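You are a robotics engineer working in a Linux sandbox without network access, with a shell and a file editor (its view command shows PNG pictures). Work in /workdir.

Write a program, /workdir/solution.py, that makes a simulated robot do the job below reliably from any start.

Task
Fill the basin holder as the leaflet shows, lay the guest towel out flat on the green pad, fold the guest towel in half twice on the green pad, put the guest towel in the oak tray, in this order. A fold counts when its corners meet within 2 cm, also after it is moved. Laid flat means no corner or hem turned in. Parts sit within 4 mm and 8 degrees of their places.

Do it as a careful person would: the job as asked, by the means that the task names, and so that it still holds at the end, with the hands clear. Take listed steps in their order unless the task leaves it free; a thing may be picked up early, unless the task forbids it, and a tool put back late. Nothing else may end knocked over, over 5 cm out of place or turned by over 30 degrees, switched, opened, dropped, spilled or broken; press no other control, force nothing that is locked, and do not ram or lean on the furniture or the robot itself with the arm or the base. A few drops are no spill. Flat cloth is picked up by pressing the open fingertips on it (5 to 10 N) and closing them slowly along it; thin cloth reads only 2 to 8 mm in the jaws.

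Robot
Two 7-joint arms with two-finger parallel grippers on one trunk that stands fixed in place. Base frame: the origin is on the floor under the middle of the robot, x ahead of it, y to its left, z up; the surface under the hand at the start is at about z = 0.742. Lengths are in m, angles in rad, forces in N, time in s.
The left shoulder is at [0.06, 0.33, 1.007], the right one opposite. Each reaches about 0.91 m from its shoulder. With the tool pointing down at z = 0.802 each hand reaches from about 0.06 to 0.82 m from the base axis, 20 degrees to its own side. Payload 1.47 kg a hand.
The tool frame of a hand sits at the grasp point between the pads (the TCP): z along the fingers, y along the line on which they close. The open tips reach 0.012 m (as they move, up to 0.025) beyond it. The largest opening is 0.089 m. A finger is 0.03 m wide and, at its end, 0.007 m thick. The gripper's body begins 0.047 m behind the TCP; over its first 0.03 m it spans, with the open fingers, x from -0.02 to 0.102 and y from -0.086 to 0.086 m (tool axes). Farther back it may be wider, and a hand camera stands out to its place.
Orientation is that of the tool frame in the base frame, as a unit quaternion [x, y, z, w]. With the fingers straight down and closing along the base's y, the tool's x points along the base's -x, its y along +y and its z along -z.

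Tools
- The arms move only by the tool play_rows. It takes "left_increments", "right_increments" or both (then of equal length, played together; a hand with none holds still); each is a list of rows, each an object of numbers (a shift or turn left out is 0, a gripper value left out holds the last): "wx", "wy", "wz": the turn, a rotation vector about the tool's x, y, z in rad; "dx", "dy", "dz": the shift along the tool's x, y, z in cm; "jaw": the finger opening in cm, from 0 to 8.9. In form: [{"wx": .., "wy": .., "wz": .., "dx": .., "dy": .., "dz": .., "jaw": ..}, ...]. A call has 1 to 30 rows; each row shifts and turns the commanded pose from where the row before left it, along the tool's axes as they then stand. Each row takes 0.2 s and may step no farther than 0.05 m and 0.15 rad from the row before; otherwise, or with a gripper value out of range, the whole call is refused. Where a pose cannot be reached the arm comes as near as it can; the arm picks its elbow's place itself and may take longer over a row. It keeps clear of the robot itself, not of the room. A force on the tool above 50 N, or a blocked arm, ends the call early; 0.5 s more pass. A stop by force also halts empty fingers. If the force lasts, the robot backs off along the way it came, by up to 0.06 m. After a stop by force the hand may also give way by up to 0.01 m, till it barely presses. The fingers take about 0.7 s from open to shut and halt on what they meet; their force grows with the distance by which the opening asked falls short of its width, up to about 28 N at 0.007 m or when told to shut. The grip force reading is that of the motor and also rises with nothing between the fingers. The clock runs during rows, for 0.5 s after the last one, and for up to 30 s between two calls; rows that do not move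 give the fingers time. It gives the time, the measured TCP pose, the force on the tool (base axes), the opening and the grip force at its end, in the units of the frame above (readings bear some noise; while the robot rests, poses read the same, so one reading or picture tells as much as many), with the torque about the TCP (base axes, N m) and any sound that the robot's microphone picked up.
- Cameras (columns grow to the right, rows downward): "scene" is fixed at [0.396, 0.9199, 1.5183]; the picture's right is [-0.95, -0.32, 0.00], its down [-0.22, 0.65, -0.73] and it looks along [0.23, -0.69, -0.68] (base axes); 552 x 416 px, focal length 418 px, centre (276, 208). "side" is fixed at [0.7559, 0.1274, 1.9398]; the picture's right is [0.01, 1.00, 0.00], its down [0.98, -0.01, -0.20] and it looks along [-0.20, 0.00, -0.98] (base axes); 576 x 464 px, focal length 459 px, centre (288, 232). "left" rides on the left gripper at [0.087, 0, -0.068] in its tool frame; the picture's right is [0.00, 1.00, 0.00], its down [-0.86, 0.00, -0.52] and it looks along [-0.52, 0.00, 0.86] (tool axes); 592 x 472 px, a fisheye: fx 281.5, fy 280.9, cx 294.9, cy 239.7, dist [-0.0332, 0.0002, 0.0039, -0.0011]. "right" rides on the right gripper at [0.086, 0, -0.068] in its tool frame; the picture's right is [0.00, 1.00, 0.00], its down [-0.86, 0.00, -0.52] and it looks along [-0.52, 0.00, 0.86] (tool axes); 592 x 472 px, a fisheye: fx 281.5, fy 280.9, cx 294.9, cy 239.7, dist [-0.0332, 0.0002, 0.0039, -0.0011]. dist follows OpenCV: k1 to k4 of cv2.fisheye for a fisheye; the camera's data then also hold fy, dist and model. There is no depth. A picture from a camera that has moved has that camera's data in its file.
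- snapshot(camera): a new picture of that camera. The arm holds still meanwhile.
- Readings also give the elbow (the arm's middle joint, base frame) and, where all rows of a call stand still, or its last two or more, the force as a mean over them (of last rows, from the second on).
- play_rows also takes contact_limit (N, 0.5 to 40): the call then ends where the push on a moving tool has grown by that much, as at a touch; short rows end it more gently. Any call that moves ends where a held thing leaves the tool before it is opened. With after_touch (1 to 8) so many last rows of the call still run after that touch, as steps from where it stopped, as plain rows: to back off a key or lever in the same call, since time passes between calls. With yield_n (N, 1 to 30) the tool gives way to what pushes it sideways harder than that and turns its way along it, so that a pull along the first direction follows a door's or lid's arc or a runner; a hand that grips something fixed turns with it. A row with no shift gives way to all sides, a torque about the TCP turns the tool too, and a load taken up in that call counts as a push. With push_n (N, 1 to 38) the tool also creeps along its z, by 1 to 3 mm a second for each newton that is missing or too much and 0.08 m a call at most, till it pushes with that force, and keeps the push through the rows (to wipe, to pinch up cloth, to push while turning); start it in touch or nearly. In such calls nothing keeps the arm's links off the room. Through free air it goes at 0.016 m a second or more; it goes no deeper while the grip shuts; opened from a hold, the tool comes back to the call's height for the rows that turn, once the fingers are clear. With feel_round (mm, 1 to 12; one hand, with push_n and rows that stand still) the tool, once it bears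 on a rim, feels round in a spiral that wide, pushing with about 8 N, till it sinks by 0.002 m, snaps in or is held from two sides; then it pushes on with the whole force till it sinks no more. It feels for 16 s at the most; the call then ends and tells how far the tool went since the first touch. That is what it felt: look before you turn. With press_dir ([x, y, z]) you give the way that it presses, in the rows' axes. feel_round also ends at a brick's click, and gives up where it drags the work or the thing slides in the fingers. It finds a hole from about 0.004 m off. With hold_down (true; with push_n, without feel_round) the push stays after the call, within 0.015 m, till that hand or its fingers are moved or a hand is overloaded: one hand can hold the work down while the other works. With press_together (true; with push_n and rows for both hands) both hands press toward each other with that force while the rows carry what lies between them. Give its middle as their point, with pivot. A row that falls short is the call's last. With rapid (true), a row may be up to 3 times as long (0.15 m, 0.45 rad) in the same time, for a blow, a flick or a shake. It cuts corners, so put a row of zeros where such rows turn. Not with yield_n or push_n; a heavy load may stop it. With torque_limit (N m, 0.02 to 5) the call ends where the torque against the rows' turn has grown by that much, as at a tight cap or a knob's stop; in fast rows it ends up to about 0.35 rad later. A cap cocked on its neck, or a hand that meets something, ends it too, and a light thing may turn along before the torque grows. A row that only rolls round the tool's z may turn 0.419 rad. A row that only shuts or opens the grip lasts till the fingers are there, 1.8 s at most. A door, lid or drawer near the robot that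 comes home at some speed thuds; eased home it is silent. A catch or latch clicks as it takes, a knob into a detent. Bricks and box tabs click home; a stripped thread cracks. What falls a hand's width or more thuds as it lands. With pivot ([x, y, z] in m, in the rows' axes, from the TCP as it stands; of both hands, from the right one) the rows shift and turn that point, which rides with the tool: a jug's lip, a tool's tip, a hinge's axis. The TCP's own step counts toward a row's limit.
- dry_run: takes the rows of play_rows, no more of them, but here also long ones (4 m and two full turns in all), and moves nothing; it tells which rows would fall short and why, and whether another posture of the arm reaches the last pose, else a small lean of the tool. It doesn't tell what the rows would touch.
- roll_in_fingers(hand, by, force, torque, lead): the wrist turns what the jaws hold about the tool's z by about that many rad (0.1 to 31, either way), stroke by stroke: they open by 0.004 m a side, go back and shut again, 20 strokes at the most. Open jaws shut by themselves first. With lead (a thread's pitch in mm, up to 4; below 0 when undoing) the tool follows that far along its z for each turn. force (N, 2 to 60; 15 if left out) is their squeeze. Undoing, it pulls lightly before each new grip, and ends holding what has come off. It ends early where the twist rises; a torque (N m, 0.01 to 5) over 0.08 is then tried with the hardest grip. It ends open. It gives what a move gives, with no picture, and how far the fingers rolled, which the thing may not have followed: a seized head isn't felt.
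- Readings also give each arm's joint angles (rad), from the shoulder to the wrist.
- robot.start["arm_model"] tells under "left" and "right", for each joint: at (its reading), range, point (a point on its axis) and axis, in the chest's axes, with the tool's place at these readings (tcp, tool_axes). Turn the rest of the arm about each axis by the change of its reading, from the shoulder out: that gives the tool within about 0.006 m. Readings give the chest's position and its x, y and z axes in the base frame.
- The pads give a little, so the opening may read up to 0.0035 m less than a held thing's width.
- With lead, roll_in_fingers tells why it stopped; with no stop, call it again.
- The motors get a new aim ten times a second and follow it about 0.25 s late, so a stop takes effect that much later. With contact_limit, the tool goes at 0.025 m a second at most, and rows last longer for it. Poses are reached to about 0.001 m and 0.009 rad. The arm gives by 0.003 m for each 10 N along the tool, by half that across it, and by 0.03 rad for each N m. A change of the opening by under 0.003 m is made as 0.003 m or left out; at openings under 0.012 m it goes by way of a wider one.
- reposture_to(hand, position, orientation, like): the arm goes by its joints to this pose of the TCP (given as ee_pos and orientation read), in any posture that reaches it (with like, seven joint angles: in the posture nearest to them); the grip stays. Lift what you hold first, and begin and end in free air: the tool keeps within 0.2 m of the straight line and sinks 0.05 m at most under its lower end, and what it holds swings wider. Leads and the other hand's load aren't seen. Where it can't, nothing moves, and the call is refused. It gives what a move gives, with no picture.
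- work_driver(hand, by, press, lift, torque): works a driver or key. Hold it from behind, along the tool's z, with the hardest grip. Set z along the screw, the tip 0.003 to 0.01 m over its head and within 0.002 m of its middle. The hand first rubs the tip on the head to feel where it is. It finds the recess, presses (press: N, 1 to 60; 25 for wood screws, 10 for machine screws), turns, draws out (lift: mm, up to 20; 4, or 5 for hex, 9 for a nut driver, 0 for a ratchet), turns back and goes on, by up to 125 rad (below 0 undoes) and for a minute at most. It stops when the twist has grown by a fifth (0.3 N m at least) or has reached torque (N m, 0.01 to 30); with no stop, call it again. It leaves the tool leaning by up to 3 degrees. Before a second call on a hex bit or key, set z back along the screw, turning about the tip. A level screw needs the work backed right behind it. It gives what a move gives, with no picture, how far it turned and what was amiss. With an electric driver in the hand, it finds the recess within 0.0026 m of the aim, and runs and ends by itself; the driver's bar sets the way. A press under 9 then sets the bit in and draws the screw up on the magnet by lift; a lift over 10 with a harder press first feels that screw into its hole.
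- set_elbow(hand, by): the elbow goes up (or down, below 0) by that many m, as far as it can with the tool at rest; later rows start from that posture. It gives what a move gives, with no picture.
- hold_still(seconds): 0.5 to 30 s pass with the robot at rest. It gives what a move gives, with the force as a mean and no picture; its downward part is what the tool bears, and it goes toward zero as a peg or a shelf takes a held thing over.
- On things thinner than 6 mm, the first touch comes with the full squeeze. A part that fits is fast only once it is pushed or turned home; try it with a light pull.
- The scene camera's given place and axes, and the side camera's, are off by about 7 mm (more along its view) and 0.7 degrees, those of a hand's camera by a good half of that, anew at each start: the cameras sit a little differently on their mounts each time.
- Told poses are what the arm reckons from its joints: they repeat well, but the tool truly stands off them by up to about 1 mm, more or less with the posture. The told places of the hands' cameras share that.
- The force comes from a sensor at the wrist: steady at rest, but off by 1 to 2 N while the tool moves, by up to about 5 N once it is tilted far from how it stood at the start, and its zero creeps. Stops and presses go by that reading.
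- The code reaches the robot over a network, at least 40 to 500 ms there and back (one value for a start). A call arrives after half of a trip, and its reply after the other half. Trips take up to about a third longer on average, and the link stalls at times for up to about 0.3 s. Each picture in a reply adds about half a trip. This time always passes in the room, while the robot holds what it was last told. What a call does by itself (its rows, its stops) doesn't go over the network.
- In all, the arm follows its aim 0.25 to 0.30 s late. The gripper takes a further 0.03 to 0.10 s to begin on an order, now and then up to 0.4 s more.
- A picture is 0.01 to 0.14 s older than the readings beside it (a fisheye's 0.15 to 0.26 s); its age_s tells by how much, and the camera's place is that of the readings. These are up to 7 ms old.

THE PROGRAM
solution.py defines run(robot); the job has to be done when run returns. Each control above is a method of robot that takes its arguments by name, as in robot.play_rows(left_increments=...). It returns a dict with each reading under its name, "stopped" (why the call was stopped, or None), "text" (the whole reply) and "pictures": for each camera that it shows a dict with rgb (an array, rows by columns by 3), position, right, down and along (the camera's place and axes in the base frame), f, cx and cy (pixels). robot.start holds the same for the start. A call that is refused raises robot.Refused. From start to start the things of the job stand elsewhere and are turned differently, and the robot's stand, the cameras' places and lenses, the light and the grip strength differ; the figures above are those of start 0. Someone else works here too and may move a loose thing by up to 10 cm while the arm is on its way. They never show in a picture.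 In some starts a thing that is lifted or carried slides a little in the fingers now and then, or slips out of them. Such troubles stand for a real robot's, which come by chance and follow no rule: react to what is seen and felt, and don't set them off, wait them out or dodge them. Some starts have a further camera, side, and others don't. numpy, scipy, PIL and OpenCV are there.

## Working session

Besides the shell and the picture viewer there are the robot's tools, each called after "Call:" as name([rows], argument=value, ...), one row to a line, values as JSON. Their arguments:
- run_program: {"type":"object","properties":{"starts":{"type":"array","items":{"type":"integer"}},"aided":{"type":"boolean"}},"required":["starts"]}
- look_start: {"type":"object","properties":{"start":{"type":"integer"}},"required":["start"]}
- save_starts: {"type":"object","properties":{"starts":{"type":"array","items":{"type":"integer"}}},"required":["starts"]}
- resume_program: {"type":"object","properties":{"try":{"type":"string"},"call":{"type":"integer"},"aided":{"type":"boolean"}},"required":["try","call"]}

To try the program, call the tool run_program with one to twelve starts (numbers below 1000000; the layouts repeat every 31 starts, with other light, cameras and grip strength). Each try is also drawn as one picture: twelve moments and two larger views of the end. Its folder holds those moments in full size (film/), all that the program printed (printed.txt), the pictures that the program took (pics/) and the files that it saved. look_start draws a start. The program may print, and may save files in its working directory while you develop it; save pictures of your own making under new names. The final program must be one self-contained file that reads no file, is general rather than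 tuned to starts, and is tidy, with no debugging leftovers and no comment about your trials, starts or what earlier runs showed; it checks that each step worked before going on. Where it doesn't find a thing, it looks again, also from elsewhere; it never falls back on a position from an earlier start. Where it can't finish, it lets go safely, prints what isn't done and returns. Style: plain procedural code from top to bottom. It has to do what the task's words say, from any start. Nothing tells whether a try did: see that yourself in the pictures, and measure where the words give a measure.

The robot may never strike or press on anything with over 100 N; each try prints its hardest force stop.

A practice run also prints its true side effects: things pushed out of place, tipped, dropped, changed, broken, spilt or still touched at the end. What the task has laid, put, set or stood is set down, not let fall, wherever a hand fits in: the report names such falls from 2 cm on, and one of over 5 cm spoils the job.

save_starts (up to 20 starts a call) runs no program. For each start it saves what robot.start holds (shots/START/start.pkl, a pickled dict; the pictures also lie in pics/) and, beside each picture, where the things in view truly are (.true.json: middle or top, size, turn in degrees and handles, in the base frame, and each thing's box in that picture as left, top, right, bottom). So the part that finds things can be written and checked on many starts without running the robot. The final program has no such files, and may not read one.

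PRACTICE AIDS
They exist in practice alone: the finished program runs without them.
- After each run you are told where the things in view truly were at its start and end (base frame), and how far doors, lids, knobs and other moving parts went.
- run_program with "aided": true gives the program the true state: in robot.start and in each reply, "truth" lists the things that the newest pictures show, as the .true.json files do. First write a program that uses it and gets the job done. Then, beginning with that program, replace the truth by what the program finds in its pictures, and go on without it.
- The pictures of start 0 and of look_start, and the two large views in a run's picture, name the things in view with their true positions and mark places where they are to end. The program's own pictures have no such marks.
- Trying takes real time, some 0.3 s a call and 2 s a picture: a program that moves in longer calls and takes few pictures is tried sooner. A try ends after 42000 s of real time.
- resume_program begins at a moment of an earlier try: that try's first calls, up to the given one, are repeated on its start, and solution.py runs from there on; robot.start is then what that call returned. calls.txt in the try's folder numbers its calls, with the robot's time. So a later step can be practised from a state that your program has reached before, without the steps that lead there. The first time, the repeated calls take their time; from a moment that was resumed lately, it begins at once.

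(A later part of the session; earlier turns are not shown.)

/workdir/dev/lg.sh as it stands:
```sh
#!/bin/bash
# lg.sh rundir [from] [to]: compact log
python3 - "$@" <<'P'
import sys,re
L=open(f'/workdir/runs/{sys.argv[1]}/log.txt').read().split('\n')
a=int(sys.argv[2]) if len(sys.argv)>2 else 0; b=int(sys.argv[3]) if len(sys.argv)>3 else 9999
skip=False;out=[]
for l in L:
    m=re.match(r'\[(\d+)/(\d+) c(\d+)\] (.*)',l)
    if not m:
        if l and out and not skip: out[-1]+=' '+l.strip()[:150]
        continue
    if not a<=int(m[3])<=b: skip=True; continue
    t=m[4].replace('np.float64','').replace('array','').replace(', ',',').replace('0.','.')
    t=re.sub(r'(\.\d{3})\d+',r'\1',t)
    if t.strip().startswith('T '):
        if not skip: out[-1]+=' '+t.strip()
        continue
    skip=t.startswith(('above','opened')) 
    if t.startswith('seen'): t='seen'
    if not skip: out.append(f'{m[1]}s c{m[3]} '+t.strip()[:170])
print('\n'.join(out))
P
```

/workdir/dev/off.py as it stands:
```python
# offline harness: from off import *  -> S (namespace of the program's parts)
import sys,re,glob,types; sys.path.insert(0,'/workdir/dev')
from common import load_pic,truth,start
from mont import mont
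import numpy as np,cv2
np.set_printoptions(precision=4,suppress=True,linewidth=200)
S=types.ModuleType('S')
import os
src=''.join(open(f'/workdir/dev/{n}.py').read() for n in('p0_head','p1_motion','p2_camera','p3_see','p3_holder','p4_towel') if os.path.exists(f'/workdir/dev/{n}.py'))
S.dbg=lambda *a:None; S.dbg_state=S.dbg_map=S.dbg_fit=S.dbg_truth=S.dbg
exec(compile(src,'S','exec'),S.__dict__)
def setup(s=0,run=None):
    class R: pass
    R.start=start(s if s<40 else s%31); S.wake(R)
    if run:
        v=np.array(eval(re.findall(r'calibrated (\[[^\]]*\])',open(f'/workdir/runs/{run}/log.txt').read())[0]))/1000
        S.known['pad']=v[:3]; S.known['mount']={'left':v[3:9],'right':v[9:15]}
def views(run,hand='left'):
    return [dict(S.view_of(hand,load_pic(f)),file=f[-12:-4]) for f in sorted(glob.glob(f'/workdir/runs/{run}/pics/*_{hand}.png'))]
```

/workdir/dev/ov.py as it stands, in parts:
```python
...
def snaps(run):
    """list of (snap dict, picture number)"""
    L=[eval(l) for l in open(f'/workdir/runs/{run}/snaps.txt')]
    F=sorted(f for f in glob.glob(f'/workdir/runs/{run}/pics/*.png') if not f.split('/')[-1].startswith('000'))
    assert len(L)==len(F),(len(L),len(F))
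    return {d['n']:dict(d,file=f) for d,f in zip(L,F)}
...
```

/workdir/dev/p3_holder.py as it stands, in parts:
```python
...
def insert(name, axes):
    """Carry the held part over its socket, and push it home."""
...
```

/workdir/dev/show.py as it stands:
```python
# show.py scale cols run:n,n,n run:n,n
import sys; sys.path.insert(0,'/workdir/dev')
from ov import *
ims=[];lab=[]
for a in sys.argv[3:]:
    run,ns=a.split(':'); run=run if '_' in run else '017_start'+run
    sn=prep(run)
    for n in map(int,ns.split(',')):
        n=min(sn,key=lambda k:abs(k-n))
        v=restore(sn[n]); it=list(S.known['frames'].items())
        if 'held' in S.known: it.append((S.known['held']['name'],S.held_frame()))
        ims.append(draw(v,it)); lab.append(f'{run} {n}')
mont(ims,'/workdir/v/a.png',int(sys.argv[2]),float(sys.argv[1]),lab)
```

```bash
cd /workdir && dev/lg.sh 017_start29 172 190 | grep -v 'carry at' | cut -c1-150; dev/lg.sh 017_start55 262 290 | grep -v 'carry at' | cut -c1-150;  dev/lg.sh 017_start23 75 84 | grep -v 'carry at' | cut -c1-150; grep -h 'seated? tooth' runs/017_start*/log.txt | awk '{print $4,$5,$(NF-1),$NF}' | awk '$3>0.6' | sort | awk '{k=$1; a[k]=a[k]" "$3"/"$4} END{for(k in a)print k,a[k]}' | sed 's/0\././g' | cut -c1-900
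```

```text
298s c180 track basin holder [-.  .  .] .97
298s c180 seated? toothbrush tube [.001 .001 .004] .97 .01
298s c180 seated? tooth beaker [ .    -.    -.001] .82 .79
298s c180 seated? mouthwash bottle [-.    -.003 -.001] .77 .79
298s c180 seated? hand cream bottle [ .001  .    -.002] .8 .94
298s c180 seated? wrapped soap [ .    -.001 -.008] .46 .0
298s c180 locate toothbrush tube (([.429,.281,.74 ]),np.False_) [((.48),0),((.37),0),((.03),0)]
298s c180 locate wrapped soap (([.556,.486,.74 ]),np.False_) [((.91),0),((.42),0),((.4),0)]
298s c180 stock ERR tube[10,8,-8] beak[-1,0,1] blue[-1,-1,2] pink[-1,-1,2] soap[-1,0,0] yaw.5 hold[0,0,1] yaw.3
298s c180 plan toothbrush tube [(([.434,.281,.846]),(.0),(-.3)),(([.598,.164,.848]),(.52),(-.3))]
308s c182 track toothbrush tube [-.003 -.001  .   ] .49
308s c182 locate toothbrush tube (([.407,.272,.74 ]),np.False_) [((.75),0),((.65),0),((.49),0)]
308s c182 plan toothbrush tube [(([.407,.272,.847]),(-.26),(.0)),(([.594,.162,.849]),(.52),(.0))]
310s c184 track toothbrush tube [-.002  .003  .   ] .45
310s c184 locate toothbrush tube (([.414,.274,.74 ]),np.False_) [((.81),0),((.81),0),((.42),0)]
310s c184 plan toothbrush tube [(([.414,.274,.847]),(.0),(.0)),(([.594,.162,.849]),(.52),(.0))]
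312s c186 track toothbrush tube [-.    -.001  .   ] .06
312s c186 locate toothbrush tube (([.434,.272,.74 ]),np.False_) [((.44),1),((.4),0),((.34),0)]
312s c186 TROUBLE the toothbrush tube is no longer where it was
561s c265 gripped .019 ERR tube[-1,0,0] tilt1 foot.74
570s c268 hold [ .001 -.    -.001] .01 .84 px 2.8
570s c268 hold ERR tube[1,1,0] tilt0 foot.861
570s c268 track basin holder [ .    -.001 -.   ] .98
573s c270 hold [ .    -.    -.001] -.01 .65 px 2.1
573s c270 hold ERR tube[0,1,0] tilt0 foot.781
573s c270 track basin holder [-.  . -.] .0
573s c270 locate basin holder (([.405,.269,.74 ]),np.False_) [((.05),0),((.05),0)]
573s c270 TROUBLE the holder is no longer where it was
581s c273 hold [ .002  .001 -.002] .01 .79 px 3.5
581s c273 hold ERR tube[-1,0,0] tilt0 foot.805
585s c275 ! play_rows stopped in row 9 (left hand): the force on the tool changed by as much as was asked; the commanded pose now lies on the row's li
599s c284 track basin holder [-.  .  .] .99
599s c284 seated? toothbrush tube [-.005 -.    -.001] .53 .0
599s c284 seated? tooth beaker [-.    -.    -.005] 1.0 .83
599s c284 seated? mouthwash bottle [-.     .002 -.   ] .74 .84
599s c284 seated? hand cream bottle [-.001 -.002 -.003] .83 .85
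599s c284 seated? wrapped soap [-.001  .     .002] .46 .0
599s c284 locate toothbrush tube (([.579,.282,.74 ]),np.False_) [((.9),0),((.36),1),((.36),0)]
599s c284 locate wrapped soap (([.472,.108,.742]),np.False_) [((.81),0),((.55),1),((.54),1)]
599s c284 stock ERR tube[0,-1,0] beak[1,-1,2] blue[0,0,1] pink[0,-2,0] soap[-1,-1,0] yaw-.7 hold[0,-1,1] yaw-.7
599s c284 plan toothbrush tube [(([.579,.282,.82 ]),(.0),(.0)),(([.362,.305,.831]),(-1.57),(.0))]
605s c286 track toothbrush tube [-.001 -.     .   ] .38
605s c286 locate toothbrush tube (([.46,.28,.75]),np.True_) [((.47),1),((.38),0),((.38),0)]
605s c286 TROUBLE the toothbrush tube is no longer where it was
137s c81 track basin holder [-.    -.     .001] .96
137s c81 seated? toothbrush tube [ .002 -.001 -.002] .9 .89
137s c81 seated? tooth beaker [.002 .    .001] .47 .0
137s c81 seated? mouthwash bottle [-.     .001 -.002] .38 .0
137s c81 seated? hand cream bottle [-.001 -.    -.002] .41 .0
137s c81 seated? wrapped soap [-.002  .     .01 ] .52 .0
137s c81 locate tooth beaker (([.577,.267,.74 ]),np.False_) [((.93),0),((.33),0),((.32),1)]
137s c81 locate mouthwash bottle (([.618,.431,.74 ]),np.False_) [((.77),0),((.37),0),((.36),0)]
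137s c81 locate hand cream bottle (([.522,.416,.74 ]),np.False_) [((.91),0),((.46),0),((.42),0)]
137s c81 locate wrapped soap (([.675,.389,.74 ]),np.False_) [((.86),0),((.49),0),((.43),0)]
137s c81 stock ERR tube[-2,0,2] beak[0,-1,-1] blue[1,0,-1] pink[0,0,-1] soap[-1,-1,0] yaw.5 hold[-1,0,0] yaw.9
137s c81 plan tooth beaker [(([.575,.267,.812]),(.0),(.2)),(([.768,.256,.823]),(.52),(.2))]
144s c83 track tooth beaker [-.001 -.     .   ] .39
144s c83 locate tooth beaker (([.576,.267,.74 ]),np.False_) [((.39),0)]
144s c83 TROUBLE the tooth beaker is no longer where it was
toothbrush  .8/.76 .82/.83 .82/.92 .84/.0 .85/.92 .86/.0 .86/.71 .86/.9 .86/.91 .86/.91 .86/.92 .86/.93 .87/.56 .87/.92 .87/.92 .88/.55 .88/.7 .88/.71 .88/.78 .88/.82 .88/.89 .88/.92 .88/.92 .88/.92 .89/.57 .89/.66 .9/.01 .9/.29 .9/.63 .9/.68 .9/.7 .9/.82 .9/.83 .9/.88 .9/.89 .9/.89 .9/.89 .9/.92 .91/.0 .91/.0 .91/.01 .91/.01 .91/.24 .91/.41 .91/.55 .91/.59 .91/.63 .91/.73 .91/.78 .91/.83 .91/.86 .91/.87 .91/.89 .91/.9 .92/.3 .92/.31 .92/.32 .92/.33 .92/.33 .92/.34 .92/.62 .92/.75 .92/.8 .93/.01 .93/.58 .93/.82 .93/.86 .93/.89 .95/.82 .96/.01 .97/.0 .97/.01 .97/.01 .97/.01 .97/.82 .97/.83 .99/.83
tooth  .73/.56 .73/.61 .73/.83 .74/.6 .74/.71 .75/.62 .77/.5 .78/.68 .78/.82 .79/.64 .79/.66 .81/.62 .81/.68 .81/.68 .81/.68 .81/.69 .81/.72 .82/.67 .82/.73 .82/.79 .82/.82 .82/.83 .82/.85 .83/.62 .83/.63 .83/.64 .83/.72 .83/.76 .83/.78 .83/.83 .84/.62 .84/.74 .84/.75 .84/.8 .84/.81 .85/.55 .85/.61 .85/.66 .85/.72 .85/.75 .85/.79 .85/.81 .85/.83 .85/.84 .86/.71 .86/.75 .86/.79 .86/.87 .87/.67 .87/.74 .87/.75 .87/.78 .88/.82 .88/.82 .89/.71 .89/.81 .9/.77 .9/.77 .9/.83 .91/.69 .92/.76 .93/.68 .95/.83 .98/.72 1.0/.83 1.0/.83 1.0/.83 1.0/.83 1.0/.83 1.0/.83 1.0/.83
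```

```bash
cd /workdir && python3 dev/show.py 1.0 3 55:286,270,284 23:83,101 29:180
```

```text
(no output)
```

View /workdir/v/a.png

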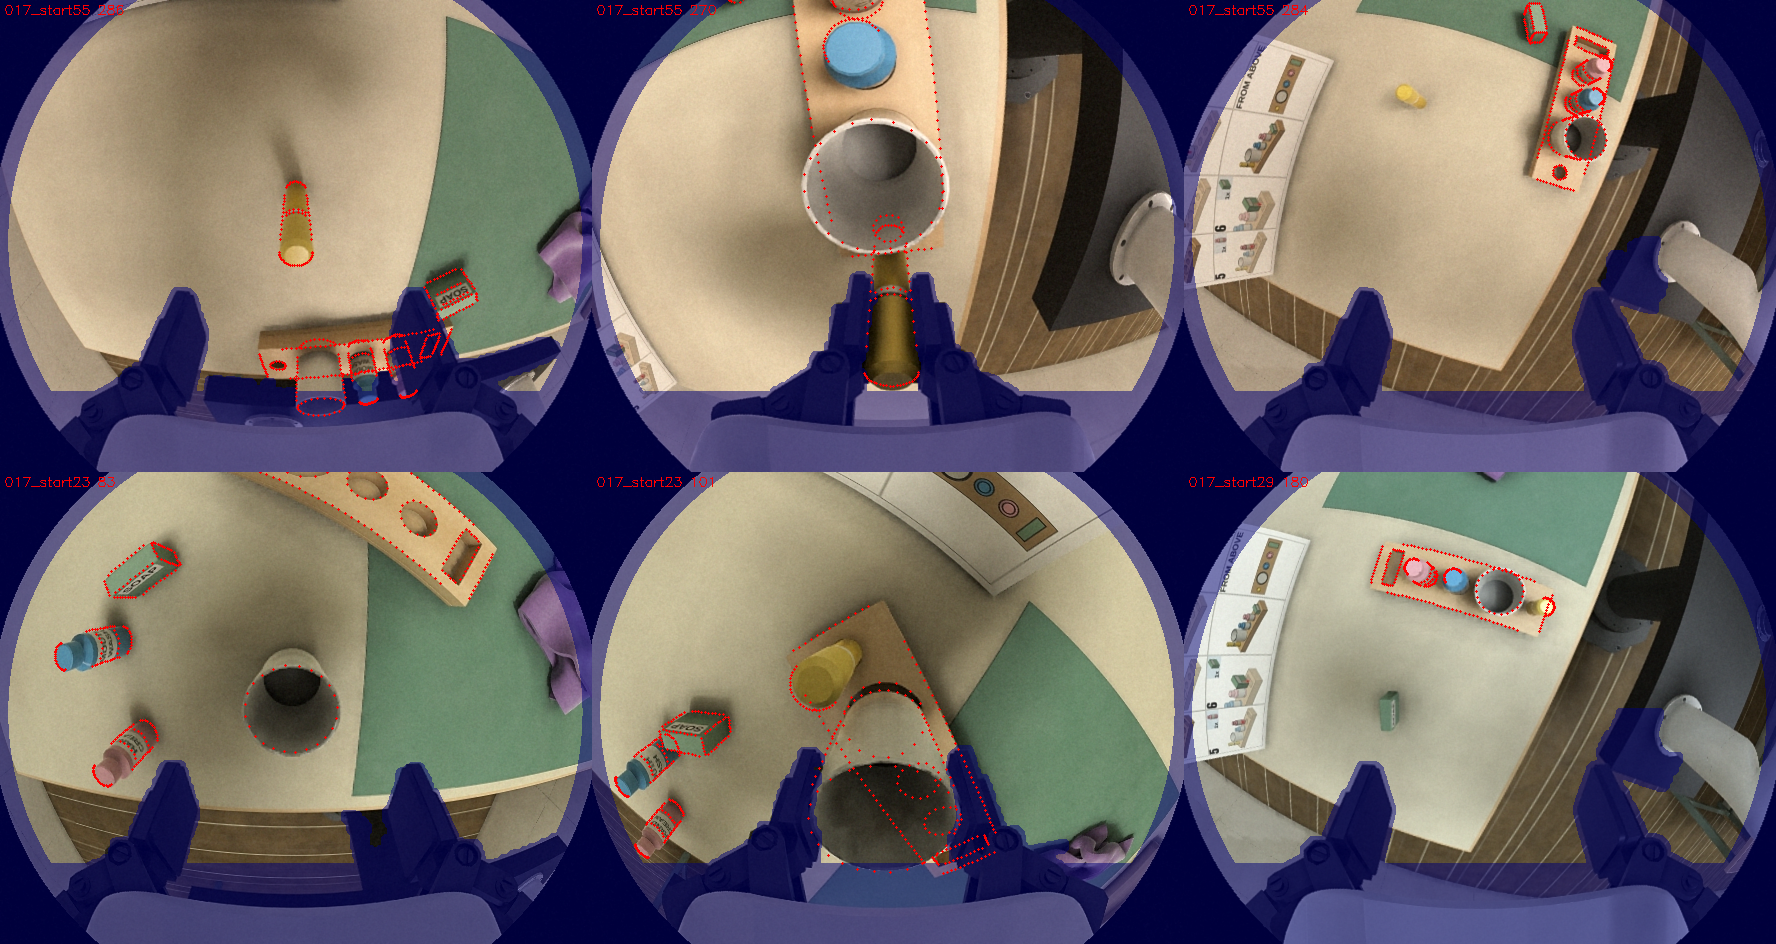

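```bash
cd /workdir && cat > /tmp/c.py <<'E'
import sys; sys.path.insert(0,'dev')
from ov import *
for s in (1,9,13,18,23,25,26,29,43,55):
    sn=snaps(f'017_start{s}'); prev=None; out=[]
    for n,d in sn.items():
        t=[t for t in d['truth'] if t['name']=='basin holder']
        if not t: continue
        c=np.array(t[0]['centre'][:2])
        if prev is not None and np.linalg.norm(c-prev[0])>0.0016: out.append(f"{prev[1]}-{n}{d['held'].get('name','')[:6]}:{np.round(1000*(c-prev[0])).astype(int).tolist()}")
        prev=c,n
    print(s,*out)
E
python3 /tmp/c.py; grep -n '^\(3[7-9]\|4[0-6]\) ' runs/017_start13/joints.txt | cut -c1-100; python3 - <<'E'
import sys; sys.path.insert(0,'/workdir/dev')
from ov import *
sn=snaps('017_start13')
for n in (34,37,40,46): print(n,np.round(sn[n]['pose']['left'][0],4),[(t['name'][:6],t['centre'],t['yaw'],t['tilt']) for t in sn[n]['truth'] if t['name'] in('basin holder','toothbrush tube')])
E
```

```text
1 28-34:[-2, 0] 47-53:[3, -5]
9 191-199:[-1, 40]
13 40-46:[-4, -1] 56-59tooth :[75, 11] 87-89tooth :[33, 2]
18
23
25
26 49-55:[2, -4] 73-76toothb:[55, -1] 76-79toothb:[4, 1] 79-83toothb:[8, -1]
29 84-90:[10, -2] 92-97wrappe:[4, 0] 97-100wrappe:[-3, 0]
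43 28-34:[-2, 1] 150-158:[-1, 42]
55 91-97:[-1, 4]
22:38 play_rows l [0.66,0.44,0.86] [0.53,0.85,-0.97,1.49,0.63,1.17,1.31] e1.18 r [0.4,-0.4,1.02] [-0
23:39 play_rows l [0.67,0.44,0.83] [0.52,0.89,-0.93,1.51,0.66,1.1,1.3] e1.17 r [0.4,-0.4,1.02] [-0.0
24:41 play_rows l [0.66,0.44,0.83] [0.52,0.89,-0.93,1.52,0.66,1.1,1.3] e1.17 r [0.4,-0.4,1.02] [-0.0
25:42 play_rows l [0.66,0.44,0.85] [0.53,0.86,-0.95,1.5,0.63,1.14,1.31] e1.18 r [0.4,-0.4,1.02] [-0.
26:43 play_rows l [0.66,0.44,0.89] [0.53,0.81,-0.98,1.46,0.59,1.21,1.33] e1.19 r [0.4,-0.4,1.02] [-0
27:44 reposture_to l [0.67,0.44,0.89] [-0.13,0.57,-0.03,1.48,-0.1,1.1,1.72] e1.23 r [0.4,-0.4,1.02] 
28:45 play_rows l [0.62,0.43,0.89] [-0.11,0.4,-0.04,1.75,-0.1,1.0,1.74] e1.26 r [0.4,-0.4,1.02] [-0.
34 [0.71   0.544  0.8186] [('basin ', [0.563, 0.431, 0.755], -172.0, 0), ('toothb', [0.714, 0.545, 0.79], -64.0, 0)]
37 [0.6635 0.4407 0.8641] [('basin ', [0.563, 0.431, 0.755], -172.0, 0), ('toothb', [0.663, 0.445, 0.836], 26.0, 0)]
40 [0.6657 0.4401 0.8266] [('basin ', [0.563, 0.431, 0.755], -172.0, 0), ('toothb', [0.665, 0.444, 0.798], 26.0, 0)]
46 [0.6158 0.4289 0.8862] [('basin ', [0.559, 0.43, 0.755], -172.0, 0), ('toothb', [0.661, 0.444, 0.798], 32.0, 0)]
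```

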